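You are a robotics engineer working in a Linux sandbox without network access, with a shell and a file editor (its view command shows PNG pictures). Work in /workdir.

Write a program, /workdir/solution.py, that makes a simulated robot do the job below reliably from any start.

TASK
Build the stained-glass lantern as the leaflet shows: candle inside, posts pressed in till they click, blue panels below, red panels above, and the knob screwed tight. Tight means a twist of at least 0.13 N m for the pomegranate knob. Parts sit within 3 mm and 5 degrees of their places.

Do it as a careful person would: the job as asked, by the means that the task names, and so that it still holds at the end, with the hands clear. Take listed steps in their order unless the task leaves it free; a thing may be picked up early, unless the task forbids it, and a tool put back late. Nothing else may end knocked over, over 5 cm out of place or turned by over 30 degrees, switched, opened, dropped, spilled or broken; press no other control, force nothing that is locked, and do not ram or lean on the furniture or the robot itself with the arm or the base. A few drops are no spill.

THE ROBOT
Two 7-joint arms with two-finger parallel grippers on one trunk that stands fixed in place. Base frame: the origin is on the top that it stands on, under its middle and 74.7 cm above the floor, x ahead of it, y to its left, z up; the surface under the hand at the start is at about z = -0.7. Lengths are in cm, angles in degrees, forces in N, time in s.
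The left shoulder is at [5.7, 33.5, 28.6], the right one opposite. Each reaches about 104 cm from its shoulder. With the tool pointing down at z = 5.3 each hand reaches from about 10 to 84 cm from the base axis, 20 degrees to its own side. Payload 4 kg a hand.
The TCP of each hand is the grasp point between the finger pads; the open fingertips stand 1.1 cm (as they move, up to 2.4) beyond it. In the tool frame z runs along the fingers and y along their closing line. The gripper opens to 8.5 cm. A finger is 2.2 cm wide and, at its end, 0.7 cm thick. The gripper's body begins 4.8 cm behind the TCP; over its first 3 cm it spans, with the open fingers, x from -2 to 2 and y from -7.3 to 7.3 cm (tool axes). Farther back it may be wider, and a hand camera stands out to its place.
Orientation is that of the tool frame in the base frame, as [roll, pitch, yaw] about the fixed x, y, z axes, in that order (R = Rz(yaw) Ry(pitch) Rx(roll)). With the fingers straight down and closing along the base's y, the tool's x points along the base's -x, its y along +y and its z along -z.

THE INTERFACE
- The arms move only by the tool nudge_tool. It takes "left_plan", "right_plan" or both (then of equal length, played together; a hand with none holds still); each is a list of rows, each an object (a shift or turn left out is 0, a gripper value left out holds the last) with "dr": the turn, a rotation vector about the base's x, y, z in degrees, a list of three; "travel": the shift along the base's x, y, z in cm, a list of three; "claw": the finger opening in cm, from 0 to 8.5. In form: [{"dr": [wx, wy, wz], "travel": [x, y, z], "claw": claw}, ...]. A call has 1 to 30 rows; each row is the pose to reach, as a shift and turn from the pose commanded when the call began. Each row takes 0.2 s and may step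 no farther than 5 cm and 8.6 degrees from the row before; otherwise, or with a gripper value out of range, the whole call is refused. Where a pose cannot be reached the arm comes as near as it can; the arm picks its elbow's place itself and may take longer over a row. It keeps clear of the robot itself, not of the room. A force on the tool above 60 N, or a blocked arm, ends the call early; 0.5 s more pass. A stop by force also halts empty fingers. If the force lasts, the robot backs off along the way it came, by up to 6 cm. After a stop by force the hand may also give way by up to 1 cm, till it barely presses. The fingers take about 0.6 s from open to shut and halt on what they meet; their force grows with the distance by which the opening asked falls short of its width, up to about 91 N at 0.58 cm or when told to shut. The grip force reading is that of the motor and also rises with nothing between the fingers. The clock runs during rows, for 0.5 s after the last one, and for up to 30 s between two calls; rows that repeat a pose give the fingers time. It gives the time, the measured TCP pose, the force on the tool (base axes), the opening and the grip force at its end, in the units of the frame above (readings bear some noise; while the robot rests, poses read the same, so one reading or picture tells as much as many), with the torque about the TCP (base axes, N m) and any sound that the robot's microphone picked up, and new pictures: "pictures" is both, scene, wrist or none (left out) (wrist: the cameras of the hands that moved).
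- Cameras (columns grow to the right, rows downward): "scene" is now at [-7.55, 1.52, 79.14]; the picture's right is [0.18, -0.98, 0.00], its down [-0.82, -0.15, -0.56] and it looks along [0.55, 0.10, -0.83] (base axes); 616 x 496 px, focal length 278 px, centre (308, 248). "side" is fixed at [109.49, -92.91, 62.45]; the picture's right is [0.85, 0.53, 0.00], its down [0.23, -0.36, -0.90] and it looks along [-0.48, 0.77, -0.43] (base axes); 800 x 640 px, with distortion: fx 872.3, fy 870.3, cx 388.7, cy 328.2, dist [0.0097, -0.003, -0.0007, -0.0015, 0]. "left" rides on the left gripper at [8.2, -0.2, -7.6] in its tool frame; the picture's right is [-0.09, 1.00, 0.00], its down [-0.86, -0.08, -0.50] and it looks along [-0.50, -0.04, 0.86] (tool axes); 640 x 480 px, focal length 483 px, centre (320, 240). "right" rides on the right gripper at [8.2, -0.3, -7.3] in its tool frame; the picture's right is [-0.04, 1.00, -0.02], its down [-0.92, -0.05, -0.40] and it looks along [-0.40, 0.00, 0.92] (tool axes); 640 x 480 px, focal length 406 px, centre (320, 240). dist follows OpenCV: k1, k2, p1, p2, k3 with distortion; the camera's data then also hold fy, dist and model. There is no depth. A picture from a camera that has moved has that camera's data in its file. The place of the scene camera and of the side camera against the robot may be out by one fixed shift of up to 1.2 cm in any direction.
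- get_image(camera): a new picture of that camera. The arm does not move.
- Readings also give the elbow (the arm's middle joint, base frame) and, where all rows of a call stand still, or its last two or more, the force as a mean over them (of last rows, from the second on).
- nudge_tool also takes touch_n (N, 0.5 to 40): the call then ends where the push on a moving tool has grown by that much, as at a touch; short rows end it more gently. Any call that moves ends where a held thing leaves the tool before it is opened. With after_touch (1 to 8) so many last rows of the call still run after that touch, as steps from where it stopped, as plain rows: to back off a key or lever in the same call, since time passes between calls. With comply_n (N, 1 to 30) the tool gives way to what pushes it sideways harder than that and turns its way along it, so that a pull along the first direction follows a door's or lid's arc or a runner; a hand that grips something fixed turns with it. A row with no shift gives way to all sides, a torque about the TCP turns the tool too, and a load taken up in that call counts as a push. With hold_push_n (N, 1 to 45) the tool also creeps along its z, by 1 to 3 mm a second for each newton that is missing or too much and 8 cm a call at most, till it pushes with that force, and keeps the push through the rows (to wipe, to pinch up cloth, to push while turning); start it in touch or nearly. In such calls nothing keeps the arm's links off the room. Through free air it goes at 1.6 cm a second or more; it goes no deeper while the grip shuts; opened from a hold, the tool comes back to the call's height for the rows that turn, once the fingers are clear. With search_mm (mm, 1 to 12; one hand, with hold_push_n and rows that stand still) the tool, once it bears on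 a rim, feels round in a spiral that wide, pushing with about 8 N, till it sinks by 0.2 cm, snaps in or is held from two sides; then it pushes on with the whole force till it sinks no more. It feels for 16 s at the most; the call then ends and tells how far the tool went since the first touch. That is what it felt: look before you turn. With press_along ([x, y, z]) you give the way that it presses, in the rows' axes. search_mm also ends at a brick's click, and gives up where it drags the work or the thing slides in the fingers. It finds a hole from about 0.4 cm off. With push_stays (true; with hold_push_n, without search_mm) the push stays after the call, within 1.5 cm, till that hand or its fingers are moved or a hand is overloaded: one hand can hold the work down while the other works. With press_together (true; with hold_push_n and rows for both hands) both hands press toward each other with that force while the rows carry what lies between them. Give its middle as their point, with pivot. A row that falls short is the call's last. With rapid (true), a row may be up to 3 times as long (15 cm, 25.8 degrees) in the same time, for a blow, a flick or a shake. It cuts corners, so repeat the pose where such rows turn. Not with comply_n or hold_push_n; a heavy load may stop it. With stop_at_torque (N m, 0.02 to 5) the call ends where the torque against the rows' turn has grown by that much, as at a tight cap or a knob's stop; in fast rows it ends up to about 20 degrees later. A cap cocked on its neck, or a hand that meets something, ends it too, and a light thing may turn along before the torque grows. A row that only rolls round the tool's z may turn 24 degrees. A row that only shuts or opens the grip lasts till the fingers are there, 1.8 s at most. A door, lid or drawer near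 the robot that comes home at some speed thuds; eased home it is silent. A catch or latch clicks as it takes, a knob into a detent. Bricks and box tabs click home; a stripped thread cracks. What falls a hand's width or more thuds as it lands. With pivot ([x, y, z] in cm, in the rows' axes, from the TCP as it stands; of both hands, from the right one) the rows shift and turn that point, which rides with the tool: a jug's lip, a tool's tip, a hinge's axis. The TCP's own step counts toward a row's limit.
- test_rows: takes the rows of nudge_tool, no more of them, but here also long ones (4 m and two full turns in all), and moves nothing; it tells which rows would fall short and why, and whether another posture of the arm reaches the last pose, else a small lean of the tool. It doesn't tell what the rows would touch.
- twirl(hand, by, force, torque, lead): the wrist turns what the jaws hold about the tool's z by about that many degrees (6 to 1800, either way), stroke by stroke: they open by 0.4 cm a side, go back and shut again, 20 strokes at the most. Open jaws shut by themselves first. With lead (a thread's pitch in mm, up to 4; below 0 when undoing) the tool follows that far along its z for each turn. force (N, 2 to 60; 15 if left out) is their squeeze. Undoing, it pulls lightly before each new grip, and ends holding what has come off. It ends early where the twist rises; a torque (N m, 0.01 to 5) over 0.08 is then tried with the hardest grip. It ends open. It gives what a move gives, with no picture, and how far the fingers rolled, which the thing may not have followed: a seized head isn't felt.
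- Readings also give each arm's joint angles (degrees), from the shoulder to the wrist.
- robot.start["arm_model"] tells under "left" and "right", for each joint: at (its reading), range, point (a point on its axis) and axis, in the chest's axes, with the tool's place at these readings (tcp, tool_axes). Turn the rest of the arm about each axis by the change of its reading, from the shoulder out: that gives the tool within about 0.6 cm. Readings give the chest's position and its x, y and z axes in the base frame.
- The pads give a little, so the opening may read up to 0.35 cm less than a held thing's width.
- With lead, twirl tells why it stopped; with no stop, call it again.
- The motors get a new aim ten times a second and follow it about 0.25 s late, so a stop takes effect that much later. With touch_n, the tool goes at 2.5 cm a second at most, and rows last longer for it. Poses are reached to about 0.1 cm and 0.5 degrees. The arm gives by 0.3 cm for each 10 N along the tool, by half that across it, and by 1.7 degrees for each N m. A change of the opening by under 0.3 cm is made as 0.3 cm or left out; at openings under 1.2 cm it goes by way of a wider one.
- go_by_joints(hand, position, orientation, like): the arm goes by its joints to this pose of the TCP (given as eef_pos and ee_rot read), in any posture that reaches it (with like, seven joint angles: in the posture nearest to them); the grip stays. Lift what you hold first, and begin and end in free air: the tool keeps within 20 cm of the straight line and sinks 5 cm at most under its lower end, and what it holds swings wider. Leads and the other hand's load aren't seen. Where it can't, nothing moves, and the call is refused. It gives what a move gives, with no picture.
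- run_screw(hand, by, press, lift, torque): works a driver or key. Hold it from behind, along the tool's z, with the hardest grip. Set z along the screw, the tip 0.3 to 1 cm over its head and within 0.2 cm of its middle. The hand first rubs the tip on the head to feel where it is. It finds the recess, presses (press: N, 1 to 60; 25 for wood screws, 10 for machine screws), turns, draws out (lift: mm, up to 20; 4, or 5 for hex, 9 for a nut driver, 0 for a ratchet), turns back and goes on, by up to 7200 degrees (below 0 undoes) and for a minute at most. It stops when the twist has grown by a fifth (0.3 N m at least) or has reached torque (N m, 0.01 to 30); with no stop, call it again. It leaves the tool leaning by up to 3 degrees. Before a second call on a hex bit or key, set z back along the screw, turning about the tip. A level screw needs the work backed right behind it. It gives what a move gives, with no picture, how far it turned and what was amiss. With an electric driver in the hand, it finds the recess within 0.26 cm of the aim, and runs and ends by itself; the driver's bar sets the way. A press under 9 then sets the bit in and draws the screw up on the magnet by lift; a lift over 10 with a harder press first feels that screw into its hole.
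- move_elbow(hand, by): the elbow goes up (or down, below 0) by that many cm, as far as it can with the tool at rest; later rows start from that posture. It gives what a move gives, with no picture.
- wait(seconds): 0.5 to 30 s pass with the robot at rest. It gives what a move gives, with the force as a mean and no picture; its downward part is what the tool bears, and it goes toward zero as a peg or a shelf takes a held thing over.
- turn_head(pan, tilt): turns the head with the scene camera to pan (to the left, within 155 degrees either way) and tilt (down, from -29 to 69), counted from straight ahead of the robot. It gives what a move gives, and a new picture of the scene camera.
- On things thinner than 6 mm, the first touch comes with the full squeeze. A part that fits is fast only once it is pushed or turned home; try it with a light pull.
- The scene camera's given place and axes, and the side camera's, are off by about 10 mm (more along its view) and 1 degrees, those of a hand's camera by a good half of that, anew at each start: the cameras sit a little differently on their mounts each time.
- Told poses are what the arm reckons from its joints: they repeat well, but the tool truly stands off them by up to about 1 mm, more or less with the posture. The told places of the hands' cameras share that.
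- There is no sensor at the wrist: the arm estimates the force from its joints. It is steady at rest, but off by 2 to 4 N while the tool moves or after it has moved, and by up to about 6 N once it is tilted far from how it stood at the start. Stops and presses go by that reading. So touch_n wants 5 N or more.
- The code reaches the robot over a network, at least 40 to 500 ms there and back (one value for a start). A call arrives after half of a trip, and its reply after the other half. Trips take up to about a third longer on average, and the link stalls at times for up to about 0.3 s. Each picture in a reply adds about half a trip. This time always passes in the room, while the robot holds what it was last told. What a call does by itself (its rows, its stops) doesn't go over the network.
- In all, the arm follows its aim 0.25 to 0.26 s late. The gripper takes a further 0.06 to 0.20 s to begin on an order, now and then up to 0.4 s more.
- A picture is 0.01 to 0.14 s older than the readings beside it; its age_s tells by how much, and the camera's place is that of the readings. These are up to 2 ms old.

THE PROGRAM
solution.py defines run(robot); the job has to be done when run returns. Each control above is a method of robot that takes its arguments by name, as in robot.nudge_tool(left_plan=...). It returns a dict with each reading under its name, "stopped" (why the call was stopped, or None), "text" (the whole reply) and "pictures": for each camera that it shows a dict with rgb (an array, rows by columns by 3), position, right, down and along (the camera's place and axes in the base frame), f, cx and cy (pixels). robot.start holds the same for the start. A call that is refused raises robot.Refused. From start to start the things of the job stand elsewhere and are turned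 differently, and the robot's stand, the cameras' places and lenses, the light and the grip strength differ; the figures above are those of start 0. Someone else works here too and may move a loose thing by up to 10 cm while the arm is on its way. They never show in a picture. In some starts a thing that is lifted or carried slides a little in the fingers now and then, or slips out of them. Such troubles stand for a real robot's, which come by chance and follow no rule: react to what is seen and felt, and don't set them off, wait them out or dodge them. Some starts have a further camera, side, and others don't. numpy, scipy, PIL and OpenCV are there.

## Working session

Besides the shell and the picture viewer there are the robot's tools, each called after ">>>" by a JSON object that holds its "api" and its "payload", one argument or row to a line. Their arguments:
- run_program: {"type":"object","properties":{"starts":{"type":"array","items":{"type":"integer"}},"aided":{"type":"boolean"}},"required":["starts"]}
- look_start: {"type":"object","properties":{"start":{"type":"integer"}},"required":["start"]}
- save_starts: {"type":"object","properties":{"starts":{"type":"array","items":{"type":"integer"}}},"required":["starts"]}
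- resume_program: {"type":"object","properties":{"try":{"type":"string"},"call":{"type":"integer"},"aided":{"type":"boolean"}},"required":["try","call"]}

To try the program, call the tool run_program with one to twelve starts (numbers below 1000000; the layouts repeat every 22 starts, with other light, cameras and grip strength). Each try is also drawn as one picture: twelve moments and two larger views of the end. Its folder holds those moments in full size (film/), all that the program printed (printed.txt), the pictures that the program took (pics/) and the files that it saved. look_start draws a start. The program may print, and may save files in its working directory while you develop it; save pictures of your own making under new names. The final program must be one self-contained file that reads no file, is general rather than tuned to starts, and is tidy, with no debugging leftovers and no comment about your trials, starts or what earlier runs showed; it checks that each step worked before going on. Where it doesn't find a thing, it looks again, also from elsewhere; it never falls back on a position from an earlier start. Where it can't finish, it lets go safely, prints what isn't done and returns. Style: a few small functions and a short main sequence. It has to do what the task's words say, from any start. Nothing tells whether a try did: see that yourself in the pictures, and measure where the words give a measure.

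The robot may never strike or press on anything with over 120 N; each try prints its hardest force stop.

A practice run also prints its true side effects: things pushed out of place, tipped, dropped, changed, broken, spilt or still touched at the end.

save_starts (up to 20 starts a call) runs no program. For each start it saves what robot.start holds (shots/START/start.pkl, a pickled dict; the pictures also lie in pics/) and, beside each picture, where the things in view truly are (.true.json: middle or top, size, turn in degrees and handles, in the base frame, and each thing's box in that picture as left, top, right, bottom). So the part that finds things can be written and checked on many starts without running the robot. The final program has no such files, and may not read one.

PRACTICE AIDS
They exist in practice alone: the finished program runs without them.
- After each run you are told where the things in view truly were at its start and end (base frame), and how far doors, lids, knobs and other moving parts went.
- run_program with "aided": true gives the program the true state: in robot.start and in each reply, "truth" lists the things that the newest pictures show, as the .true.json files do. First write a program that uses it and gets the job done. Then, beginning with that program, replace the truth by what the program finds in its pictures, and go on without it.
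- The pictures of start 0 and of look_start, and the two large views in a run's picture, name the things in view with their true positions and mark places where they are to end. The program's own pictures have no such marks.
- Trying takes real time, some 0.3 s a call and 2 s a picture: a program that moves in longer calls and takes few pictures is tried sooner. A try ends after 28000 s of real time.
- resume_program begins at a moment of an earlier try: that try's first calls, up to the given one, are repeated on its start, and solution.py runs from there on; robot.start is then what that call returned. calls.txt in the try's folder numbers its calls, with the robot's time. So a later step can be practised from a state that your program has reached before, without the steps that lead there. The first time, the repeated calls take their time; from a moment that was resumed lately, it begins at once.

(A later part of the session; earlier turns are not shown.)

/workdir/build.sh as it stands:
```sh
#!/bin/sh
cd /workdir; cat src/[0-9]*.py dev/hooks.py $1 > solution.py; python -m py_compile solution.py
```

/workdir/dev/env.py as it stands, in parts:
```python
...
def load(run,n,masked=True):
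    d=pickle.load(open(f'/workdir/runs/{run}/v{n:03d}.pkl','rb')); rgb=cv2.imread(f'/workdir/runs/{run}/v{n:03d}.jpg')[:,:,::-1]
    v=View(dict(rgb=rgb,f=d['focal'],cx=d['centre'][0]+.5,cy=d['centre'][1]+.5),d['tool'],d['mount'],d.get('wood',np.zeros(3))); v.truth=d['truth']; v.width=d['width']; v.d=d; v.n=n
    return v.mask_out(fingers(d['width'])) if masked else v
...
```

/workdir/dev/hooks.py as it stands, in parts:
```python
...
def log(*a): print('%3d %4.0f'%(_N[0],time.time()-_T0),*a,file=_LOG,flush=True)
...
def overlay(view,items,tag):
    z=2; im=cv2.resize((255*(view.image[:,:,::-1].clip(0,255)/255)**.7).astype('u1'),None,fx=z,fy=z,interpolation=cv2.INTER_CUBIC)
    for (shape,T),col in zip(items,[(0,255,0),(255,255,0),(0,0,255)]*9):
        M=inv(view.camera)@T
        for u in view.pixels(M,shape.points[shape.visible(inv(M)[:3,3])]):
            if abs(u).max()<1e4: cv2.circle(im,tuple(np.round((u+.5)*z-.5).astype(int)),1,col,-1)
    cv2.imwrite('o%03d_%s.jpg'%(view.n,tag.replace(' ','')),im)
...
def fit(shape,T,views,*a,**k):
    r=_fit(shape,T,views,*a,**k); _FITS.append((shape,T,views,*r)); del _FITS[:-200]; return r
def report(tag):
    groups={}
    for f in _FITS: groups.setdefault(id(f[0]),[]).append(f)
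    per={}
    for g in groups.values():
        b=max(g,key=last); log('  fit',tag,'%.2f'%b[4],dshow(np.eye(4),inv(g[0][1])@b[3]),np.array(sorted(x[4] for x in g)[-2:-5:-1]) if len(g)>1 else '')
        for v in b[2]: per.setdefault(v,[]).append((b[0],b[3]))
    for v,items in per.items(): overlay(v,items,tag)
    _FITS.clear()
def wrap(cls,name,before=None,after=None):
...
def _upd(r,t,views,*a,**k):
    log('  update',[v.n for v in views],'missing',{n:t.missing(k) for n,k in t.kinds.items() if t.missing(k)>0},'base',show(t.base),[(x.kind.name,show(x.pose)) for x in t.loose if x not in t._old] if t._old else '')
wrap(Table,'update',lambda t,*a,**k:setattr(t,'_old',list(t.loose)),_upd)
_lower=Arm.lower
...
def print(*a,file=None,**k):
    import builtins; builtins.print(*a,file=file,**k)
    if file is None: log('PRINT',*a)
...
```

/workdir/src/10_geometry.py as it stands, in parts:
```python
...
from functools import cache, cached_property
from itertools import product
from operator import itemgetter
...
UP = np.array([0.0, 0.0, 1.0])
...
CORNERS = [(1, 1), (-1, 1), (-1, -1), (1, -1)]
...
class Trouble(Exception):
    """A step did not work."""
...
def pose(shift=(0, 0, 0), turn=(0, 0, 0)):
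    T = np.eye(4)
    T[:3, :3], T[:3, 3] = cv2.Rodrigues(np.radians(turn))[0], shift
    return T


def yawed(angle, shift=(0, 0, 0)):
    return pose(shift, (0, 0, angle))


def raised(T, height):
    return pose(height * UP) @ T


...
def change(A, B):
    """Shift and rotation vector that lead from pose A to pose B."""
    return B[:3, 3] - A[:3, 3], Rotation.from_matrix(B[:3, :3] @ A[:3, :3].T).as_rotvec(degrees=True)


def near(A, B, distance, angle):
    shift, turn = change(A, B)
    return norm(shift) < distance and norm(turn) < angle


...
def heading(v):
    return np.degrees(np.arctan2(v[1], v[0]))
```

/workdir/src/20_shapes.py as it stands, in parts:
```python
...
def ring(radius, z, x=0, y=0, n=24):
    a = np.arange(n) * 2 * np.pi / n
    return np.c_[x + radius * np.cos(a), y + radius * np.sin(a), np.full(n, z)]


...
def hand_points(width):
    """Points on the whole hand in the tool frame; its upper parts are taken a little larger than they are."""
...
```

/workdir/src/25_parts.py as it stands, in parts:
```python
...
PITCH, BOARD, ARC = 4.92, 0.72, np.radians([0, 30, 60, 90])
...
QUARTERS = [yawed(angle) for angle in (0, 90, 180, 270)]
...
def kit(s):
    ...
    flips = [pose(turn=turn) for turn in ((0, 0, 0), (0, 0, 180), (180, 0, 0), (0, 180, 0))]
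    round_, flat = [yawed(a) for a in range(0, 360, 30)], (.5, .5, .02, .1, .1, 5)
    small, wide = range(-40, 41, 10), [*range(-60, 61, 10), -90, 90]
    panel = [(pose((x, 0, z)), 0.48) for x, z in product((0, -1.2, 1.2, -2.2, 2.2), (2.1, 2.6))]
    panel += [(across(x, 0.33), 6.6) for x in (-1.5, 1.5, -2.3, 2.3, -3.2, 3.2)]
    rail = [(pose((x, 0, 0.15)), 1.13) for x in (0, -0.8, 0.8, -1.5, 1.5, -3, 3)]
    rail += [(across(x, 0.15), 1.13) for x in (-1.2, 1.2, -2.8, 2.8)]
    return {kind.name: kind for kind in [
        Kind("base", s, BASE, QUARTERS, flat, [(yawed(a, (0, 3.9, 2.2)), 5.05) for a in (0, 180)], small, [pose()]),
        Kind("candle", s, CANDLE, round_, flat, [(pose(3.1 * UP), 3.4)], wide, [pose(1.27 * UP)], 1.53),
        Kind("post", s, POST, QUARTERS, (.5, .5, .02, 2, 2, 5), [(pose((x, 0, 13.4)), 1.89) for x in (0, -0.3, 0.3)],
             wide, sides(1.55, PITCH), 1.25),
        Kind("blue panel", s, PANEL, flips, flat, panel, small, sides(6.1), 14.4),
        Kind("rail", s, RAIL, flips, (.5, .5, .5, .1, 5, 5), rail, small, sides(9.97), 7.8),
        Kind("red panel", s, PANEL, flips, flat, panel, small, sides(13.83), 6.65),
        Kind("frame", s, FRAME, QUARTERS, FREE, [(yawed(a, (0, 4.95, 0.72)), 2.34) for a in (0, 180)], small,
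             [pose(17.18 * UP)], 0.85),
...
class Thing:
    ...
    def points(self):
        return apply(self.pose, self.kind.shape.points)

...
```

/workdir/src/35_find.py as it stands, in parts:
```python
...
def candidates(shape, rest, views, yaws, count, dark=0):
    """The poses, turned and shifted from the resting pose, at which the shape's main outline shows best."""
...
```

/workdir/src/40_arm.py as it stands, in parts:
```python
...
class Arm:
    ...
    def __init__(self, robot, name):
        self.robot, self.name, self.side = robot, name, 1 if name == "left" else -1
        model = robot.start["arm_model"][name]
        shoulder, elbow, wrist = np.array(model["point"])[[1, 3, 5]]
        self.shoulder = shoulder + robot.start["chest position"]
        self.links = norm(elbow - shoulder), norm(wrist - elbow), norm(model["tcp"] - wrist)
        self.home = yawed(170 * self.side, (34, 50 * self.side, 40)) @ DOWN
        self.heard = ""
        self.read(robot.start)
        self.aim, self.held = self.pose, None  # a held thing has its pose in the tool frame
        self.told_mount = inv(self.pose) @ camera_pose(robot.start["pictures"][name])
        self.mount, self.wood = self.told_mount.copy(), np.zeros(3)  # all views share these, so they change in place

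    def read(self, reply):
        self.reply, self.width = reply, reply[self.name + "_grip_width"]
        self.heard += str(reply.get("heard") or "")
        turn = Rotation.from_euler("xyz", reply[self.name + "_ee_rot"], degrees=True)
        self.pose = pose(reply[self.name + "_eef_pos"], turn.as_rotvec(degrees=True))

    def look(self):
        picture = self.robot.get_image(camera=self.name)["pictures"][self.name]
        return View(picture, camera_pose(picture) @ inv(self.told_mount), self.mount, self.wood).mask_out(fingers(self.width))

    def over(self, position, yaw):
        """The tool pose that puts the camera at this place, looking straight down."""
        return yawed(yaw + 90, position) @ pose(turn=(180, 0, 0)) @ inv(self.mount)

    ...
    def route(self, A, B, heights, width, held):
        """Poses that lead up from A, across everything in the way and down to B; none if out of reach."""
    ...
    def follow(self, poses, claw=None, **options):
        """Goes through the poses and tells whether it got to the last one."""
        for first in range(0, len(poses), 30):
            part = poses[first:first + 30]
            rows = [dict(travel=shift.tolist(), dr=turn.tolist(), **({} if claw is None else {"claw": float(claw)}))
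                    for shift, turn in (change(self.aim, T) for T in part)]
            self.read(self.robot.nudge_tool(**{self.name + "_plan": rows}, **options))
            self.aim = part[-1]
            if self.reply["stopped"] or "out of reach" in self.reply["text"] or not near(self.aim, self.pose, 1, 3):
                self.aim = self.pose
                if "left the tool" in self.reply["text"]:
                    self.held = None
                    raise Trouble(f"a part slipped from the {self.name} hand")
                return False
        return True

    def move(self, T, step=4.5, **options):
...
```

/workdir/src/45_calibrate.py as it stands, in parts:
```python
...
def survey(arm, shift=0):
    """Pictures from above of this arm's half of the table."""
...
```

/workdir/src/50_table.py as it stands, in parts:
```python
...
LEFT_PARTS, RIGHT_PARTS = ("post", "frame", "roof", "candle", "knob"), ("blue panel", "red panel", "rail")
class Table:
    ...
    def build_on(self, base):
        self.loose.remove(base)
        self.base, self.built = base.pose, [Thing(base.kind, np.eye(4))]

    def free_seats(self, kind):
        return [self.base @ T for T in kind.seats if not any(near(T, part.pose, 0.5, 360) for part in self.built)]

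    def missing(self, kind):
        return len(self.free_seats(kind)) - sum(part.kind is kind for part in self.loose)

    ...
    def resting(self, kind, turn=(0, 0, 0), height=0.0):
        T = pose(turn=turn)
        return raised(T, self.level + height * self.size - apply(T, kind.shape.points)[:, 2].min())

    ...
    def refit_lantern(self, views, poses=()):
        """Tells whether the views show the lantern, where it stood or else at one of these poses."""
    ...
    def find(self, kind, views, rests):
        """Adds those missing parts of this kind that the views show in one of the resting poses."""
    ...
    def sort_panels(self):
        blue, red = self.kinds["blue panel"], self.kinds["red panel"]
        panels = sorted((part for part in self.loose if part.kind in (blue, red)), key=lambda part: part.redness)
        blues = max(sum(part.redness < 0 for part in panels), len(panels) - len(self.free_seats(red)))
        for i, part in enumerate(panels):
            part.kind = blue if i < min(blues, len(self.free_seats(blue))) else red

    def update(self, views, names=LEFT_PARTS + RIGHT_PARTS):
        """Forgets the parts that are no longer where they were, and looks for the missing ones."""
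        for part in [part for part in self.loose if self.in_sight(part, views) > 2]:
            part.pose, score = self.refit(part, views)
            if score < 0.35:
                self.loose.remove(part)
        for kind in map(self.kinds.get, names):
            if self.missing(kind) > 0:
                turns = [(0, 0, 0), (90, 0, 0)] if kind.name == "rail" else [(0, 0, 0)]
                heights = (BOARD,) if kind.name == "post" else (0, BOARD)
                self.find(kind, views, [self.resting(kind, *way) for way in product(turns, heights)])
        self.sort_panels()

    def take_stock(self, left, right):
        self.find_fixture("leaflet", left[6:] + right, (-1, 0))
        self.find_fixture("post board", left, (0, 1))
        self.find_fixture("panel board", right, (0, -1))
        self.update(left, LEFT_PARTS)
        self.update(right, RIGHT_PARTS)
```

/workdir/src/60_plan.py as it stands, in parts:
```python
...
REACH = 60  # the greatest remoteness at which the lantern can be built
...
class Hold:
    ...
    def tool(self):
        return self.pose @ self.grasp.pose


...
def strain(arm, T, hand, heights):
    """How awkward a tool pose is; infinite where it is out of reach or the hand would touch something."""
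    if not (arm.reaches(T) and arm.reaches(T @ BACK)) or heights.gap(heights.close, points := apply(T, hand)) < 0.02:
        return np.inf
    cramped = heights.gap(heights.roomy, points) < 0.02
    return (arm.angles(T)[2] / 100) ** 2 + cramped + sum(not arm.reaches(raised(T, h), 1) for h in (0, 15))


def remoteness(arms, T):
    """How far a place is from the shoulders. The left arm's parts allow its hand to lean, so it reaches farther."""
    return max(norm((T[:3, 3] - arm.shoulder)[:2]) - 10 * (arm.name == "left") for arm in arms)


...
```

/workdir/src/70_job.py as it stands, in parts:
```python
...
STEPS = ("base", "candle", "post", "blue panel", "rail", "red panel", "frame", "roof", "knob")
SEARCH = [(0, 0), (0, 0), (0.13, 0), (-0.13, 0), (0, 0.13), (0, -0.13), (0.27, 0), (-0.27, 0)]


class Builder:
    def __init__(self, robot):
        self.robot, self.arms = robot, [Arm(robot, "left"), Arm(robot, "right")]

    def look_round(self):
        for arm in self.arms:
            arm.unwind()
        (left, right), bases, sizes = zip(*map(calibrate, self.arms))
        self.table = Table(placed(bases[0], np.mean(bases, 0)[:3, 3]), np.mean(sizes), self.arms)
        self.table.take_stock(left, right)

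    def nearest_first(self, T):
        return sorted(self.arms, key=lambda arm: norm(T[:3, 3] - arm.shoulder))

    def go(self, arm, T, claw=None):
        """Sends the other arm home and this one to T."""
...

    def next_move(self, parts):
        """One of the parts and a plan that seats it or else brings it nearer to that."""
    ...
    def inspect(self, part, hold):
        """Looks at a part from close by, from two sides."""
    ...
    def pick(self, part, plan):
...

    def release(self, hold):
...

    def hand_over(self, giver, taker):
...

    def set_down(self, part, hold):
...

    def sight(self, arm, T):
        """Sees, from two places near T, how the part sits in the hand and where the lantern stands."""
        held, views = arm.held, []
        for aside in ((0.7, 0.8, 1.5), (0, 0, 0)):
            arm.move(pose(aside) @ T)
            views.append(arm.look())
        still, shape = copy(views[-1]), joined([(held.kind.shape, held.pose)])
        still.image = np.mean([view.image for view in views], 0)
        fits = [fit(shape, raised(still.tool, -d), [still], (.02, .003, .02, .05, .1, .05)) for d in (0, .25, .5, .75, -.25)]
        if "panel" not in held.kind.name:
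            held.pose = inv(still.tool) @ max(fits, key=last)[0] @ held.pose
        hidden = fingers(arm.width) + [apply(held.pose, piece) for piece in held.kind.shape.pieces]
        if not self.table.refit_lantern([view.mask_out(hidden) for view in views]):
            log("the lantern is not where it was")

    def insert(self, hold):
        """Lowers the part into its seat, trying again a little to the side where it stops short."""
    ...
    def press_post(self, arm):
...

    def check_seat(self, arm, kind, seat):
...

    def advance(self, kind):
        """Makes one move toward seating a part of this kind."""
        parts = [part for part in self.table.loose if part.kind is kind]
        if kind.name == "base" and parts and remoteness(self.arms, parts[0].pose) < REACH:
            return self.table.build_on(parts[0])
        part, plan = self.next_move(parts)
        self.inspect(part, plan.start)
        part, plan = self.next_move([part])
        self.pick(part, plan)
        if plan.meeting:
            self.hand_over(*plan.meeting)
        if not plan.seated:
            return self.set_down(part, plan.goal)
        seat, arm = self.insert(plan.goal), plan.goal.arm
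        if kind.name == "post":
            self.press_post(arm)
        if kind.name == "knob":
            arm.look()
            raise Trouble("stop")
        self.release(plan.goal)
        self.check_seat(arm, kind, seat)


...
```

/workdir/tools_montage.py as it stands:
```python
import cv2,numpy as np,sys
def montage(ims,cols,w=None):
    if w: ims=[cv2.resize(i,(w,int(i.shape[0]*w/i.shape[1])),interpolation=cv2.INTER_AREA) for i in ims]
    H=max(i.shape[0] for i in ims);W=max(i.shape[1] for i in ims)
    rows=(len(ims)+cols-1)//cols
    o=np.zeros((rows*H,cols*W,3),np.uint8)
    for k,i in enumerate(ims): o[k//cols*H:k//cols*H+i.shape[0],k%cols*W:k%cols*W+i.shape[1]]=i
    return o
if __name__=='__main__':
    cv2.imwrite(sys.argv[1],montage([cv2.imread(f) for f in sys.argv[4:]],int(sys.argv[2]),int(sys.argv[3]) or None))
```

View /workdir/runs/012_start32/o172_sight.jpg

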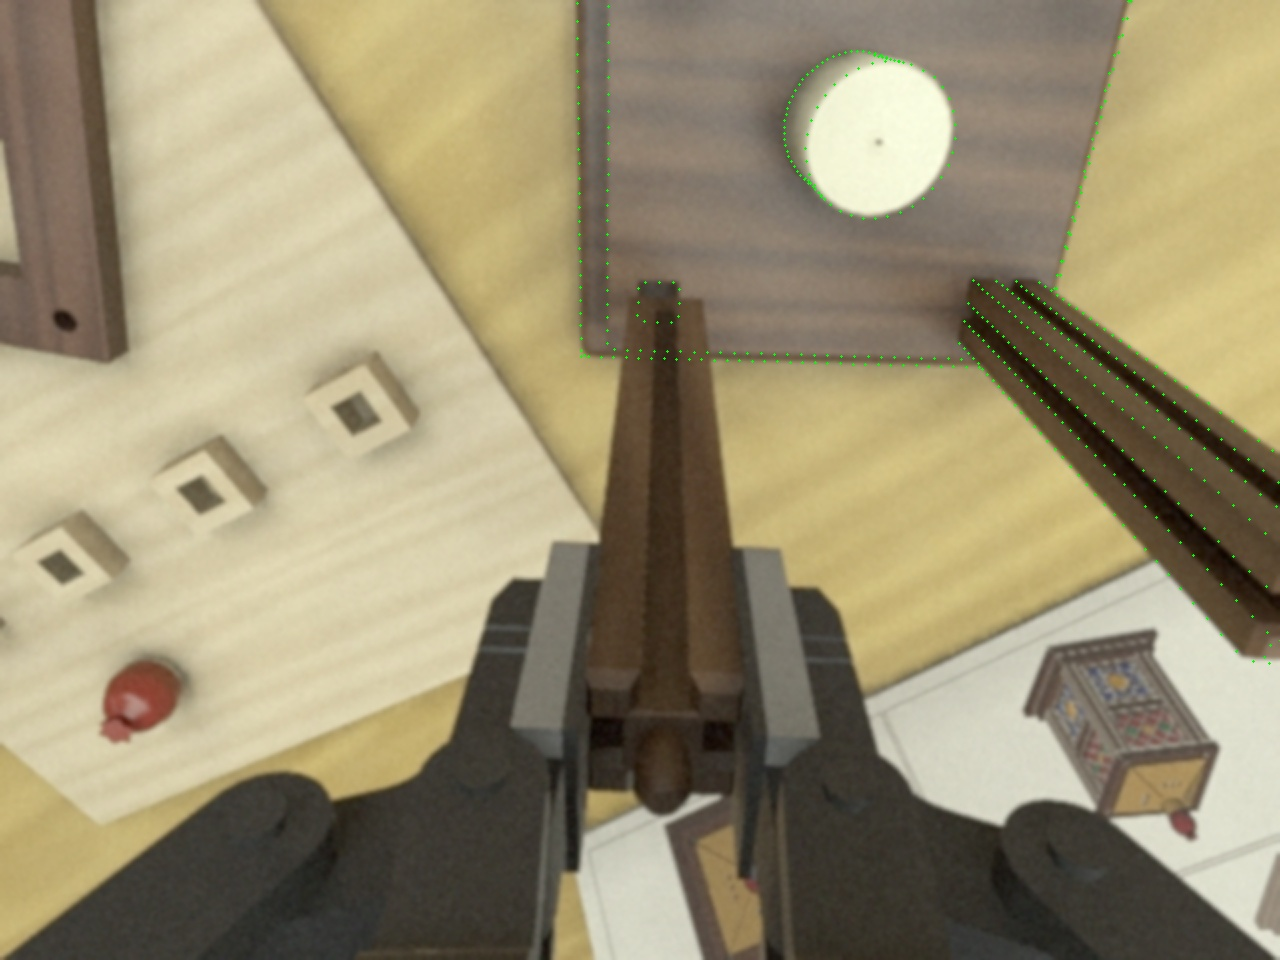

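```bash
cd /workdir && cat > /tmp/a.py <<'E'
exec(open('/workdir/dev/env.py').read())
r='012_start32'
for n in (81,83,99,101,118,120,137,139,156,158,163,165,170,172,177,179,184,186,191,193,211,213,230,232,249,251):
    v=load(r,n); P=v.tool@v.d['held'][1]
    print(n,v.tool[:3,3],'part',P[:3,3],'lean',np.degrees(P[:2,2]),'yaw %.2f'%heading(P[:3,0]), 'inhand',np.degrees(v.d['held'][1][:2,2]))
E
python /tmp/a.py; grep -E "^ *(15[0-9]|16[0-7]) " runs/012_start32/calls.txt | cut -c1-250
```

```text
81 [51.166  2.923 10.336] part [51.172  2.904  5.469] lean [-0.023  0.195] yaw 147.47 inhand [-0.  0.]
83 [50.466  2.145  8.877] part [50.472  2.127  4.011] lean [-0.021  0.181] yaw 147.47 inhand [-0.  0.]
99 [52.569 -3.838 20.575] part [52.567 -3.835  5.468] lean [-0.048  0.025] yaw 147.45 inhand [-0.2  0. ]
101 [51.88  -4.626 19.075] part [51.877 -4.625  3.968] lean [-0.043  0.032] yaw 147.43 inhand [-0.2  0. ]
118 [57.841  4.398 20.627] part [57.845  4.302  5.501] lean [-0.001  0.355] yaw 147.03 inhand [0.2 0. ]
120 [57.086  3.543 19.168] part [57.086  3.444  4.042] lean [0.017 0.368] yaw 147.06 inhand [0.2 0. ]
137 [44.342  1.357 20.518] part [44.398  1.314  5.472] lean [-0.118  0.104] yaw 147.82 inhand [0.1 0. ]
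139 [43.649  0.597 19.06 ] part [43.702  0.556  4.014] lean [-0.104  0.096] yaw 147.83 inhand [0.1 0. ]
156 [49.664  9.483 20.595] part [49.728  9.384  5.529] lean [-0.228  0.366] yaw 147.73 inhand [0.1 0. ]
158 [48.957  8.675 19.074] part [49.001  8.61   4.007] lean [-0.152  0.237] yaw 147.69 inhand [0.1 0. ]
163 [49.647  9.423 20.502] part [49.676  9.397  5.469] lean [-0.192  0.16 ] yaw 147.69 inhand [0.116 0.112]
165 [48.97   8.685 19.071] part [49.003  8.662  4.038] lean [-0.21   0.148] yaw 147.68 inhand [0.116 0.112]
170 [49.624  9.464 20.582] part [49.516  9.341  5.565] lean [0.288 0.559] yaw 147.69 inhand [0.08  0.181]
172 [49.006  8.676 19.031] part [48.899  8.552  4.015] lean [0.282 0.56 ] yaw 147.68 inhand [0.08  0.181]
177 [49.693  9.414 20.503] part [49.703  9.426  5.489] lean [-0.177  0.041] yaw 147.18 inhand [0.049 0.181]
179 [48.995  8.693 19.02 ] part [49.011  8.704  4.007] lean [-0.197  0.044] yaw 147.19 inhand [0.049 0.181]
184 [49.79   9.439 20.476] part [49.777  9.454  5.464] lean [-0.096  0.032] yaw 147.68 inhand [0.024 0.164]
186 [49.097  8.64  19.06 ] part [49.095  8.652  4.048] lean [-0.139  0.042] yaw 147.67 inhand [0.024 0.164]
191 [49.766  9.425 20.551] part [49.647  9.427  5.54 ] lean [0.3   0.084] yaw 147.68 inhand [0.005 0.153]
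193 [49.047  8.654 19.009] part [48.929  8.652  3.998] lean [0.293 0.096] yaw 147.68 inhand [0.005 0.153]
211 [53.764  6.875 26.945] part [53.75   6.882 22.972] lean [-0.123  0.101] yaw 147.74 inhand [0. 0.]
213 [53.065  6.073 25.443] part [53.052  6.079 21.47 ] lean [-0.132  0.113] yaw 147.74 inhand [0. 0.]
230 [55.293  0.158 26.877] part [55.296  0.167 22.913] lean [ 0.006 -0.061] yaw -122.57 inhand [0.1 0. ]
232 [54.6   -0.62  25.456] part [54.601 -0.61  21.493] lean [ 0.025 -0.074] yaw -122.57 inhand [0.1 0. ]
249 [47.249  5.369 26.975] part [47.272  5.395 23.011] lean [-0.094  0.016] yaw -122.60 inhand [-0.1  0. ]
251 [46.503  4.556 25.416] part [46.527  4.58  21.452] lean [-0.101  0.03 ] yaw -122.57 inhand [-0.1  0. ]
150 338.1 s nudge_tool
151 341.5 s nudge_tool
152 343.2 s nudge_tool
153 345.1 s nudge_tool
154 348.0 s nudge_tool
155 349.4 s nudge_tool
156 349.8 s get_image
157 351.4 s nudge_tool
158 351.7 s get_image
159 353.7 s nudge_tool
160 356.2 s nudge_tool
161 357.8 s nudge_tool
162 359.3 s nudge_tool
163 359.7 s get_image
164 361.3 s nudge_tool
165 361.6 s get_image
166 363.6 s nudge_tool
167 366.1 s nudge_tool
```

```bash
cd /workdir && python - <<'E'
import re
def sub(f,a,b,n=1):
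    s=open(f).read(); assert a in s,(f,a); open(f,'w').write(s.replace(a,b) if n==0 else s.replace(a,b,n))
f='src/40_arm.py'
sub(f,'''        self.aim, self.held = self.pose, None  # a held thing has its pose in the tool frame''','''        self.held = None  # a held thing has its pose in the tool frame''')
sub(f,'''        for first in range(0, len(poses), 30):
            part = poses[first:first + 30]
            rows = [dict(travel=shift.tolist(), dr=turn.tolist(), **({} if claw is None else {"claw": float(claw)}))
                    for shift, turn in (change(self.aim, T) for T in part)]
            self.read(self.robot.nudge_tool(**{self.name + "_plan": rows}, **options))
            self.aim = part[-1]
            if self.reply["stopped"] or "out of reach" in self.reply["text"] or not near(self.aim, self.pose, 1, 3):
                self.aim = self.pose
                if "left the tool" in self.reply["text"]:
                    self.held = None
                    raise Trouble(f"a part slipped from the {self.name} hand")
                return False
        return True
''','''        poses = [self.pose] + poses
        for i in range(1, len(poses), 30):
            rows = [dict(travel=shift.tolist(), dr=turn.tolist(), **({} if claw is None else {"claw": float(claw)}))
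                    for shift, turn in (change(poses[i - 1], T) for T in poses[i:i + 30])]
            self.read(self.robot.nudge_tool(**{self.name + "_plan": rows}, **options))
            if self.held and ("left the tool" in self.reply["text"] or self.width < 0.15):
                self.held = None
                raise Trouble(f"a part slipped from the {self.name} hand")
            if self.reply["stopped"] or not near(poses[i + len(rows) - 1], self.pose, 1, 3):
                return False
        return True
''')
sub(f,'self.aim','self.pose',0)
f='src/70_job.py'
sub(f,'.aim','.pose',0)
sub('src/25_parts.py','(yawed(a, (0, 3.9, 2.2)), 5.05)','(yawed(a, (0, 4.05, 2.2)), 4.7)')
E
grep -n "out of reach\|short" -r runs/*/log.txt | head -5 | cut -c1-400; ls runs/011_start24 | tr '\n' ' ' | cut -c1-1500; tail -5 runs/011_start24/log.txt | cut -c1-300
```

```text
calls.txt film film.png log.txt o072_inspect.jpg o074_inspect.jpg o083_sight.jpg o085_sight.jpg o087_sight.jpg o094_inspect.jpg o096_inspect.jpg o105_sight.jpg o107_sight.jpg o109_sight.jpg o118_inspect.jpg o120_inspect.jpg o129_sight.jpg o131_sight.jpg o133_sight.jpg o142_inspect.jpg o144_inspect.jpg o153_sight.jpg o155_sight.jpg o157_sight.jpg o165_inspect.jpg o167_inspect.jpg o176_sight.jpg o178_sight.jpg o180_sight.jpg o190_inspect.jpg o192_inspect.jpg pics printed.txt s070.pkl s092.pkl s116.pkl s140.pkl s163.pkl s187.pkl solution.py v006.jpg v006.pkl v008.jpg v008.pkl v010.jpg v010.pkl v012.jpg v012.pkl v014.jpg v014.pkl v016.jpg v016.pkl v018.jpg v018.pkl v020.jpg v020.pkl v022.jpg v022.pkl v024.jpg v024.pkl v026.jpg v026.pkl v028.jpg v028.pkl v030.jpg v030.pkl v032.jpg v032.pkl v034.jpg v034.pkl v036.jpg v036.pkl v039.jpg v039.pkl v041.jpg v041.pkl v043.jpg v043.pkl v045.jpg v045.pkl v047.jpg v047.pkl v049.jpg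 v049.pkl v051.jpg v051.pkl v053.jpg v053.pkl v055.jpg v055.pkl v057.jpg v057.pkl v059.jpg v059.pkl v061.jpg v061.pkl v063.jpg v063.pkl v065.jpg v065.pkl v067.jpg v067.pkl v069.jpg v069.pkl v072.jpg v072.pkl v074.jpg v074.pkl v078.jpg v078.pkl v080.jpg v080.pkl v083.jpg v083.pkl v085.jpg v085.pkl v087.jpg v087.pkl v092.jpg v092.pkl v094.jpg v094.pkl v096.jpg v096.pkl v100.jpg v100.pkl v102.jpg v102.pkl v105.jpg v105.pkl v107.jpg v107.pkl v109.jpg v109.pkl v116.jpg v116.pkl v118.jpg v118.pkl v120.jpg v120.pkl v124.jpg v124.pkl v126.jpg v126.pkl v129.jpg v129.pkl v1
194  520     r  {'touch_n': 7} [54.44, -29.55, 7.96] F [0.8, 0.2, 1.4] w 1.28 0.1 
195  522     r  {} [54.45, -29.55, 7.97] F [0.8, 0.0, 1.7] w 0.48 50.7 
198  526   plan right grasp [0.00 0.00 3.97] y180.0 t0.0 open 1.3 from [54.46 -29.54 4.05] y-90.6 t0.0 to [58.14 3.62 6.14] y-72.5 t0.0
199  528     r  {} [54.42, -29.55, 25.74] F [0.3, 0.0, 0.9] w 0.0 43.2 stopped in row 4: the held thing left the tool; the commanded pose is now the measured one
199  528   TROUBLE in install the right arm could not get to [58.  4. 28.]
```

```bash
cd /workdir && cat > dev/ed.py <<'E'
def sub(f,a,b,n=1):
    s=open(f).read(); assert a in s,(f,a); open(f,'w').write(s.replace(a,b) if n==0 else s.replace(a,b,n))
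def between(f,a,b,new):
    s=open(f).read(); i=s.index(a); j=s.index(b,i) if b else len(s); open(f,'w').write(s[:i]+new+s[j:])
E
python - <<'E'
exec(open('dev/ed.py').read())
f='src/70_job.py'
between(f,'SEARCH = ','\n\nclass Builder','''SEARCH = [(0, 0), (0, 0), *ring(0.12, 0, n=4)[:, :2], *(0.13 * np.array(CORNERS)), *ring(0.27, 0, n=4)[:, :2]]
''')
sub(f,'''        fits = [fit(shape, raised(still.tool, -d), [still], (.02, .003, .02, .05, .1, .05)) for d in (0, .25, .5, .75, -.25)]
        if "panel" not in held.kind.name:
            held.pose = inv(still.tool) @ max(fits, key=last)[0] @ held.pose
''','''        spread = (0, 0, .02, 0, 0, 0) if "panel" in held.kind.name else (.02, .003, .02, .05, .1, .05)
        fits = [fit(shape, raised(still.tool, -d), [still], spread) for d in (0, .25, .5, .75, 1, -.25)]
        held.pose = inv(still.tool) @ max(fits, key=last)[0] @ held.pose
''')
sub(f,'log("the lantern is not where it was")','raise Trouble("the lantern is not where it was")')
between(f,'    def advance(',None,'''    def carry_out(self, part, plan):
        self.pick(part, plan)
        if plan.meeting:
            self.hand_over(*plan.meeting)
        if not plan.seated:
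            return self.set_down(part, plan.goal)
        seat, arm = self.insert(plan.goal), plan.goal.arm
        if part.kind.name == "post":
            self.press_post(arm)
        if part.kind.name == "knob":
            arm.look()
            raise RuntimeError("stop")
        self.release(plan.goal)
        self.check_seat(arm, part.kind, seat)

    def back_out(self, part, plan):
        """After a mishap: draws empty hands back and returns the part if it is still held."""
        holds = {hold.arm: hold for hold in (plan.goal, plan.start)}
        for hold in sorted(holds.values(), key=lambda hold: bool(hold.arm.held)):
            if hold.arm.held:
                self.set_down(part, hold)
            else:
                self.release(hold)

    def advance(self, kind):
        """Makes one move toward seating a part of this kind."""
        parts = [part for part in self.table.loose if part.kind is kind]
        if kind.name == "base" and parts and remoteness(self.arms, parts[0].pose) < REACH:
            return self.table.build_on(parts[0])
        part, plan = self.next_move(parts)
        self.spot = part.pose
        self.inspect(part, plan.start)
        part, plan = self.next_move([part])
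        try:
            self.carry_out(part, plan)
        except Trouble:
            self.spot = plan.start.arm.pose
            self.back_out(part, plan)
            raise

    def views_of(self, arm, T):
        """Pictures of the table under T from all round."""
        views, heights = [], self.table.heights()
        for lean in ring(18, 0, n=6):
            poses = [pose((*T[:2, 3], 0), lean) @ arm.over(distance * UP, 180 * arm.side + twist)
                     for distance, twist in product((30, 36, 42), (0, 60, -60))]
            for P in [P for P in poses if strain(arm, raised(P, -3), hand_points(8.5), heights) < np.inf
                      and arm.route(arm.pose, P, heights, 8.5, None)][:1]:
                self.go(arm, P, 8.5)
                views.append(arm.look())
        return views

    def look_again(self):
        """Looks where the mishap was and then, while something is missing, over the whole table."""
        arms = self.nearest_first(self.spot)
        self.table.review(self.views_of(arms[0], self.spot))
        for arm in arms:
            if any(self.table.missing(kind) > 0 for kind in self.table.kinds.values()):
                self.go(arm, arm.home, 8.5)
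                self.table.review(survey(arm, next(self.shifts)))


def run(robot):
    builder = Builder(robot)
    try:
        builder.look_round()
        resumed(builder)
    except Trouble as trouble:
        print("Not done:", trouble)


def resumed(builder):
    builder.spot, builder.shifts, troubles = builder.table.base, cycle((0, 5, -3)), 0
    while to_do := [kind for kind in map(builder.table.kinds.get, STEPS) if builder.table.free_seats(kind)]:
        try:
            builder.advance(to_do[0])
        except Trouble as trouble:
            print(trouble)
            troubles += 1
            if troubles > 3:
                raise
            builder.look_again()


''')
sub('src/10_geometry.py','from itertools import product','from itertools import cycle, product')
f='src/50_table.py'
sub(f,'''    def take_stock(''','''    def review(self, views):
        """After a mishap: finds the lantern again, and parts that have moved or fallen."""
        if len(views) < 3:
            return
        base = self.kinds["base"]
        if self.built and not self.refit_lantern(views):
            poses = candidates(base.shape, self.resting(base), views, np.arange(0, 90, 3), 3)
            self.refit_lantern(views, [P for T in poses for P in T @ QUARTERS])
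        if len(self.built) == 1:
            self.loose.append(Thing(self.built.pop().kind, self.base))
        self.update(views, ("base",) + LEFT_PARTS + RIGHT_PARTS)
        for kind in map(self.kinds.get, ("post", "candle", "knob") + RIGHT_PARTS):
            if self.missing(kind) > 0:
                self.find(kind, views, [self.resting(kind, (90, 0, 0), height) for height in (0, BOARD, 1.2, 1.7, 2.2)])
        self.sort_panels()

    def take_stock(''')
sub(f,'names=LEFT_PARTS + RIGHT_PARTS','names')
sub('dev/hooks.py',"for v in b[2]: per.setdefault(v,[]).append((b[0],b[3]))\n    for v,items in per.items(): overlay(v,items,tag)","for v in b[2]: per.setdefault(v.n,[v,[]])[1].append((b[0],b[3])); per[v.n][0]=v\n    for v,items in per.values(): overlay(v,items,tag)")
sub('dev/hooks.py',"wrap(Table,'update'","wrap(Table,'review'")
sub('dev/hooks.py',"log('  update',","log('  review',")
E
./build.sh
```

```text
(no output)
```

>>> {"api": "run_program", "payload": {
  "starts": [36,35],
  "aided": true
}}

```text
start 36: the program ran to its end; ended at 1116 s after 591 calls; force stops 0; side effects: none; picture: runs/013_start36/film.png
truly, at the start (base frame, cm): lantern base middle [65.3, 4.2, 0.6], turned -76.0 degrees; lantern candle middle [40.7, 25.2, 2.4], turned 68.0 degrees; blue lattice panel middle [71.4, -33.0, 3.2], turned -73.0 degrees; red lattice panel middle [72.9, -19.7, 3.2], turned -83.0 degrees; cross rail middle [54.5, -27.6, 0.5], turned 102.0 degrees; blue lattice panel middle [64.4, -21.1, 3.2], turned -66.0 degrees; red lattice panel middle [56.3, -22.1, 3.2], turned 96.0 degrees; cross rail middle [28.2, -31.0, -0.3], turned -122.0 degrees; blue lattice panel middle [59.4, -20.7, 3.2], turned -98.0 degrees; red lattice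 panel middle [60.5, -34.3, 3.2], turned -74.0 degrees; cross rail middle [47.6, -22.5, 0.5], turned 91.0 degrees; blue lattice panel middle [68.1, -33.5, 3.2], turned 96.0 degrees; red lattice panel middle [57.7, -34.7, 3.2], turned -84.0 degrees; cross rail middle [51.8, -42.9, 0.5], turned -42.0 degrees; top frame middle [62.6, 28.4, 0.5], turned -53.0 degrees; lantern roof middle [57.1, 40.8, 3.0], turned -63.0 degrees
truly, at the end (base frame, cm): lantern base middle [54.0, -1.8, 0.6], turned -168.0 degrees; lantern candle middle [54.0, -1.8, 2.9], turned 38.0 degrees; blue lattice panel middle [52.9, 2.9, 5.2], turned 12.0 degrees; red lattice panel middle [72.9, -19.7, 3.2], turned -83.0 degrees; cross rail middle [53.0, 3.0, 9.1], turned 12.0 degrees; blue lattice panel middle [58.7, -0.8, 5.2], turned 103.0 degrees; red lattice panel middle [54.9, -6.6, 12.9], turned 12.0 degrees; cross rail middle [49.3, -2.9, 9.1], turned -78.0 degrees; blue lattice panel middle [49.3, -2.9, 5.3], turned -78.0 degrees; red lattice panel middle [52.8, 3.0, 12.9], turned 12.0 degrees; cross rail middle [58.7, -0.8, 9.1], turned -78.0 degrees; blue lattice panel middle [55.0, -6.5, 5.2], turned -168.0 degrees; red lattice panel middle [58.8, -0.8, 12.9], turned 102.0 degrees; cross rail middle [55.1, -6.5, 9.1], turned 12.0 degrees; top frame middle [62.6, 28.4, 0.5], turned -53.0 degrees; lantern roof middle [57.1, 40.8, 3.0], turned -63.0 degrees
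the right arm could not get to [ 80. -19.  15.]
the right arm could not get to [ 80. -19.  15.]
the right arm could not get to [ 80. -19.  15.]
the right arm could not get to [ 80. -19.  15.]
Not done: the right arm could not get to [ 80. -19.  15.]
calls 591 wall 1843

start 35: the program ran to its end; ended at 514 s after 266 calls; force stops 0; side effects: none; picture: runs/013_start35/film.png
truly, at the start (base frame, cm): lantern base middle [55.4, 2.6, 0.4], turned -171.0 degrees; lantern candle middle [47.8, 26.6, 2.2], turned -56.0 degrees; blue lattice panel middle [73.0, -19.6, 3.1], turned -85.0 degrees; red lattice panel middle [74.0, -32.4, 3.1], turned -85.0 degrees; cross rail middle [53.3, -30.6, 0.3], turned -130.0 degrees; blue lattice panel middle [66.3, -20.2, 3.1], turned -85.0 degrees; red lattice panel middle [62.5, -20.5, 3.1], turned -85.0 degrees; cross rail middle [48.9, -37.6, 0.3], turned -85.0 degrees; blue lattice panel middle [68.7, -32.8, 3.1], turned -85.0 degrees; red lattice panel middle [55.2, -21.5, 3.1], turned 81.0 degrees; cross rail middle [28.7, -27.2, -0.4], turned -138.0 degrees; blue lattice panel middle [63.5, -33.2, 3.1], turned 95.0 degrees; red lattice panel middle [59.8, -33.5, 3.1], turned -79.0 degrees; cross rail middle [43.2, -20.2, -0.4], turned -86.0 degrees; top frame middle [65.6, 25.7, 0.4], turned 2.0 degrees; lantern roof middle [67.3, 41.9, 2.8], turned 133.0 degrees
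truly, at the end (base frame, cm): lantern base middle [52.2, -0.1, 0.4], turned -96.0 degrees; lantern candle middle [52.2, -0.1, 2.8], turned -60.0 degrees; blue lattice panel middle [73.0, -19.6, 3.1], turned -85.0 degrees; red lattice panel middle [74.0, -32.4, 3.1], turned -85.0 degrees; cross rail middle [53.3, -30.6, 0.3], turned -130.0 degrees; blue lattice panel middle [57.1, -0.6, 5.1], turned -96.0 degrees; red lattice panel middle [62.5, -20.5, 3.1], turned -85.0 degrees; cross rail middle [48.9, -37.6, 0.3], turned -85.0 degrees; blue lattice panel middle [68.7, -32.8, 3.1], turned -85.0 degrees; red lattice panel middle [55.2, -21.5, 3.1], turned 81.0 degrees; cross rail middle [28.7, -27.2, -0.4], turned -138.0 degrees; blue lattice panel middle [63.5, -33.2, 3.1], turned 95.0 degrees; red lattice panel middle [59.8, -33.5, 3.1], turned -79.0 degrees; cross rail middle [43.2, -20.2, -0.4], turned -86.0 degrees; top frame middle [65.6, 25.7, 0.4], turned 2.0 degrees; lantern roof middle [67.3, 41.9, 2.8], turned 133.0 degrees
the right arm could not get to [ 80. -19.  15.]
the right arm could not get to [ 80. -19.  15.]
the right arm could not get to [ 80. -19.  15.]
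the right arm could not get to [ 80. -19.  15.]
Not done: the right arm could not get to [ 80. -19.  15.]
calls 266 wall 801
```

```bash
cd /workdir && cat dev/plan0.py; ls tmp/stock*; grep -E "left \[|plan|snap|TROUBLE in adv|review" runs/013_start36/log.txt | cut -c1-150 | sed 's/grasp.*open/open/' | head -70; ls runs/013_start36/s*.pkl | tail -5
```

```text
exec(open('dev/env.py').read())
def setup(n):
    class Rb: start=pickle.load(open(f'runs/009_start{n}/data.pkl','rb'))['start']
    b=Builder(Rb); B,s,loose,fix=pickle.load(open(f'tmp/stock{n}.pkl','rb')); t=b.table=Table(B,s,b.arms)
    t.loose+=[Thing(t.kinds[k],t.settled(t.kinds[k],T)) for k,T in loose if k!='base']; t.fixtures+=[Thing(t.kinds[k],T) for k,T in fix]; return b,t
def simulate(b):
    t=b.table; out=[]
    for kind in map(t.kinds.get,STEPS):
        for i in range(10):
            parts=[p for p in t.loose if p.kind is kind]
            if not parts or not t.free_seats(kind): break
            if kind.name=='base' and remoteness(b.arms,parts[0].pose)<REACH: t.build_on(parts[0]); continue
            t0=time.time()
            try: part,p=b.next_move(parts)
            except Trouble:
                out.append('FAIL(%s %s %.0fs)'%(kind.name,show(parts[0].pose),time.time()-t0)); t.loose.remove(parts[0]); t.built.append(Thing(kind,inv(t.base)@t.free_seats(kind)[0])); continue
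            t.loose.remove(part); g=p.start.grasp; lean=np.degrees(np.arccos(-g.pose[2,2]))
            if p.seated: t.built.append(Thing(kind,inv(t.base)@p.goal.pose)); out.append(p.start.arm.name[0]+('%.0f'%lean if lean>1 else ''))
            else: t.loose.insert(0,Thing(part.kind,p.goal.pose)); out.append('%s(%s %s %s->%s %.0fs)'%('HAND' if p.meeting else 'relay',p.start.arm.name[0],part.kind.name,part.pose[:2,3].round(),p.goal.pose[:2,3].round(),time.time()-t0))
    return ' '.join(out)
if __name__=='__main__':
    for n in sys.argv[1:]:
        b,t=setup(int(n)); t0=time.time(); print(n,simulate(b),'%.0fs'%(time.time()-t0))
tmp/stock23.pkl
tmp/stock24.pkl
tmp/stock27.pkl
tmp/stock28.pkl
tmp/stock32.pkl
tmp/stock35.pkl
tmp/stock36.pkl
tmp/stock38.pkl
tmp/stock39.pkl
tmp/stock41.pkl
tmp/stock43.pkl
 74  249   plan left base RELAY open 6.7 from [65.32 4.31 -0.82] y13.8 t0.0 to [54.00 -2.00 -0.82] y-76.2 t0.0
 80  275    left [ 0.14 -0.01  0.  ] of 1.5
 86  289   plan left candle SEAT open 5.4 from [40.72 25.30 -0.10] y161.4 t0.0 to [54.00 -2.00 0.44] y133.8 t0.0
 97  321    left [ 0.   -0.03  0.27] of 2.2
104  335   plan left post SEAT open 3.9 from [50.15 31.73 -0.10] y120.3 t0.0 to [59.96 -5.56 0.72] y103.5 t0.0
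115  376    left [-0.01 -0.06  0.07] of 1.9
117  391     l  {'touch_n': 22} [60.02, -5.44, 15.8] F [0.0, -0.5, 0.8] w 1.89 43.0 heard: snap / stopped in row 15: touch
124  406   plan left post SEAT open 3.9 from [55.89 20.00 -0.10] y116.2 t0.0 to [50.53 -7.82 0.72] y103.5 t0.0
135  443    left [-0.03  0.01  0.04] of 1.9
137  456     l  {'touch_n': 22} [50.54, -7.95, 15.74] F [-0.2, 0.3, -0.7] w 1.89 42.4 heard: snap / stopped in row 13: touch
144  472   plan left post SEAT open 3.9 from [52.98 25.86 -0.10] y-153.9 t0.0 to [57.73 3.96 0.72] y103.5 t0.0
155  510    left [ 0.07 -0.06  0.09] of 1.9
158  534     l  {'touch_n': 32} [57.81, 3.77, 15.39] F [-6.5, 4.1, 26.0] w 1.89 42.7 heard: snap
165  550   plan left post SEAT open 3.9 from [48.41 35.59 -0.10] y-156.6 t0.0 to [48.22 1.65 0.72] y103.7 t0.0
176  583    left [ 0.02 -0.1   1.32] of 1.9
183  602    left [-0.01 -0.04  0.16] of 1.9
186  624     l  {'touch_n': 32} [48.21, 1.67, 15.86] F [0.3, 1.3, 1.2] w 1.89 42.6 heard: snap / stopped in row 16: touch
194  643   plan right blue panel SEAT open 2.5 from [64.47 -21.26 3.17] y114.3 t0.0 to [58.90 -0.74 5.23] y-76.5 t0
207  697    left [ 0.01  0.1  -0.01] of 15.0
214  713   plan right blue panel SEAT open 2.5 from [71.42 -32.95 3.17] y107.4 t0.0 to [52.87 2.82 5.23] y-166.7 t0
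225  747    left [ 0.03  0.04 13.94] of 15.0
233  782    left [-0.01  0.02 -0.21] of 15.0
240  796   plan right blue panel SEAT open 2.5 from [68.16 -33.69 3.17] y96.6 t0.0 to [55.10 -6.65 5.23] y-166.8 t0
251  832    left [ 0.01  0.04 14.23] of 15.0
258  847    left [ 0.01 -0.03 13.99] of 15.0
265  863    left [ 0.08 -0.04 14.03] of 15.0
272  880    left [ 0.03  0.02 13.99] of 15.0
280  909    left [ 0.01 -0.01  0.  ] of 15.0
287  924   plan right blue panel SEAT open 2.5 from [59.41 -20.52 3.17] y-98.1 t0.0 to [49.20 -3.00 5.23] y-76.9 t0
298  958    left [ 0.08  0.   14.02] of 15.0
305  974    left [ 0.07 -0.01 14.05] of 15.0
312  987    left [-0.03 -0.05 14.82] of 15.0
319 1003    left [-0.05 -0.03 14.04] of 15.0
327 1039    left [ 0.02  0.   -0.01] of 15.0
334 1055   plan left rail HANDOVER open 3.1 from [47.60 -22.47 0.46] y90.5 t90.0 to [38.00 -20.00 -0.25] y180.0 t0
350 1130    left [ 0.08  0.06 -0.06] of 1.5
356 1144   plan right rail HANDOVER open 3.1 from [38.10 -19.91 -0.25] y179.9 t90.0 to [38.00 -20.00 -0.25] y90.
372 1216    left [ 0.05 -0.15  0.12] of 1.5
379 1234   plan right rail SEAT open 3.1 from [37.95 -19.99 -0.25] y-90.0 t0.0 to [58.75 -0.84 9.07] y-76.9 t0.0
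390 1277    left [0.01 0.07 0.03] of 8.4
398 1294   plan right rail SEAT open 1.9 from [54.54 -27.69 0.90] y-78.0 t10.0 to [52.89 2.81 9.07] y-166.9 t0.0
409 1334    left [-0.01  0.04  6.79] of 8.4
416 1353    left [0.   0.05 6.78] of 8.4
423 1373    left [-0.02  0.05  6.73] of 8.4
430 1395    left [0.05 0.15 6.67] of 8.4
437 1411    left [-0.   -0.01  7.04] of 8.4
444 1440    left [ 0.03 -0.05  0.45] of 8.4
451 1453   plan right rail SEAT open 3.1 from [51.85 -42.94 0.62] y137.6 t0.0 to [55.04 -6.66 9.07] y-166.8 t0.0
463 1493    left [-0.02  0.01 -0.08] of 8.4
470 1504   plan right rail SEAT open 3.1 from [28.31 -30.99 -0.25] y-122.5 t0.0 to [49.15 -2.93 9.07] y-77.1 t0.0
481 1543    left [0.05 0.01 0.05] of 8.4
489 1559   plan right red panel SEAT open 1.3 from [57.74 -34.87 3.17] y96.4 t0.0 to [58.69 -0.80 12.89] y-77.1 t0.
501 1594    left [-0.01  0.02  6.39] of 7.3
508 1608    left [ 0.   -0.04  6.41] of 7.3
515 1625    left [ 0.05 -0.    6.41] of 7.3
522 1661    left [ 0.    0.05 -0.23] of 7.3
529 1677   plan right red panel SEAT open 2.5 from [60.60 -34.45 3.17] y106.4 t0.0 to [52.82 2.88 12.89] y-167.0 t0
540 1720    left [ 0.04  0.03 -0.02] of 7.3
547 1736   plan right red panel SEAT open 2.5 from [56.29 -21.93 3.17] y-83.5 t0.0 to [55.03 -6.59 12.89] y-167.6 t
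558 1779    left [ 0.08  0.03 -0.01] of 7.3
561 1784   TROUBLE in advance the right arm could not get to [ 80. -19.  15.]
571 1802   review [563, 565, 567, 569, 571] missing {} base [53.96 -1.78 -0.82] y-77.7 t0.0 []
571 1803   TROUBLE in advance the right arm could not get to [ 80. -19.  15.]
581 1822   review [573, 575, 577, 579, 581] missing {} base [53.90 -1.80 -0.82] y-77.1 t0.0 []
581 1823   TROUBLE in advance the right arm could not get to [ 80. -19.  15.]
591 1843   review [583, 585, 587, 589, 591] missing {} base [53.94 -1.81 -0.82] y-77.2 t0.0 []
591 1843   TROUBLE in advance the right arm could not get to [ 80. -19.  15.]
runs/013_start36/s543.pkl
runs/013_start36/s561.pkl
runs/013_start36/s571.pkl
runs/013_start36/s581.pkl
runs/013_start36/s591.pkl
```

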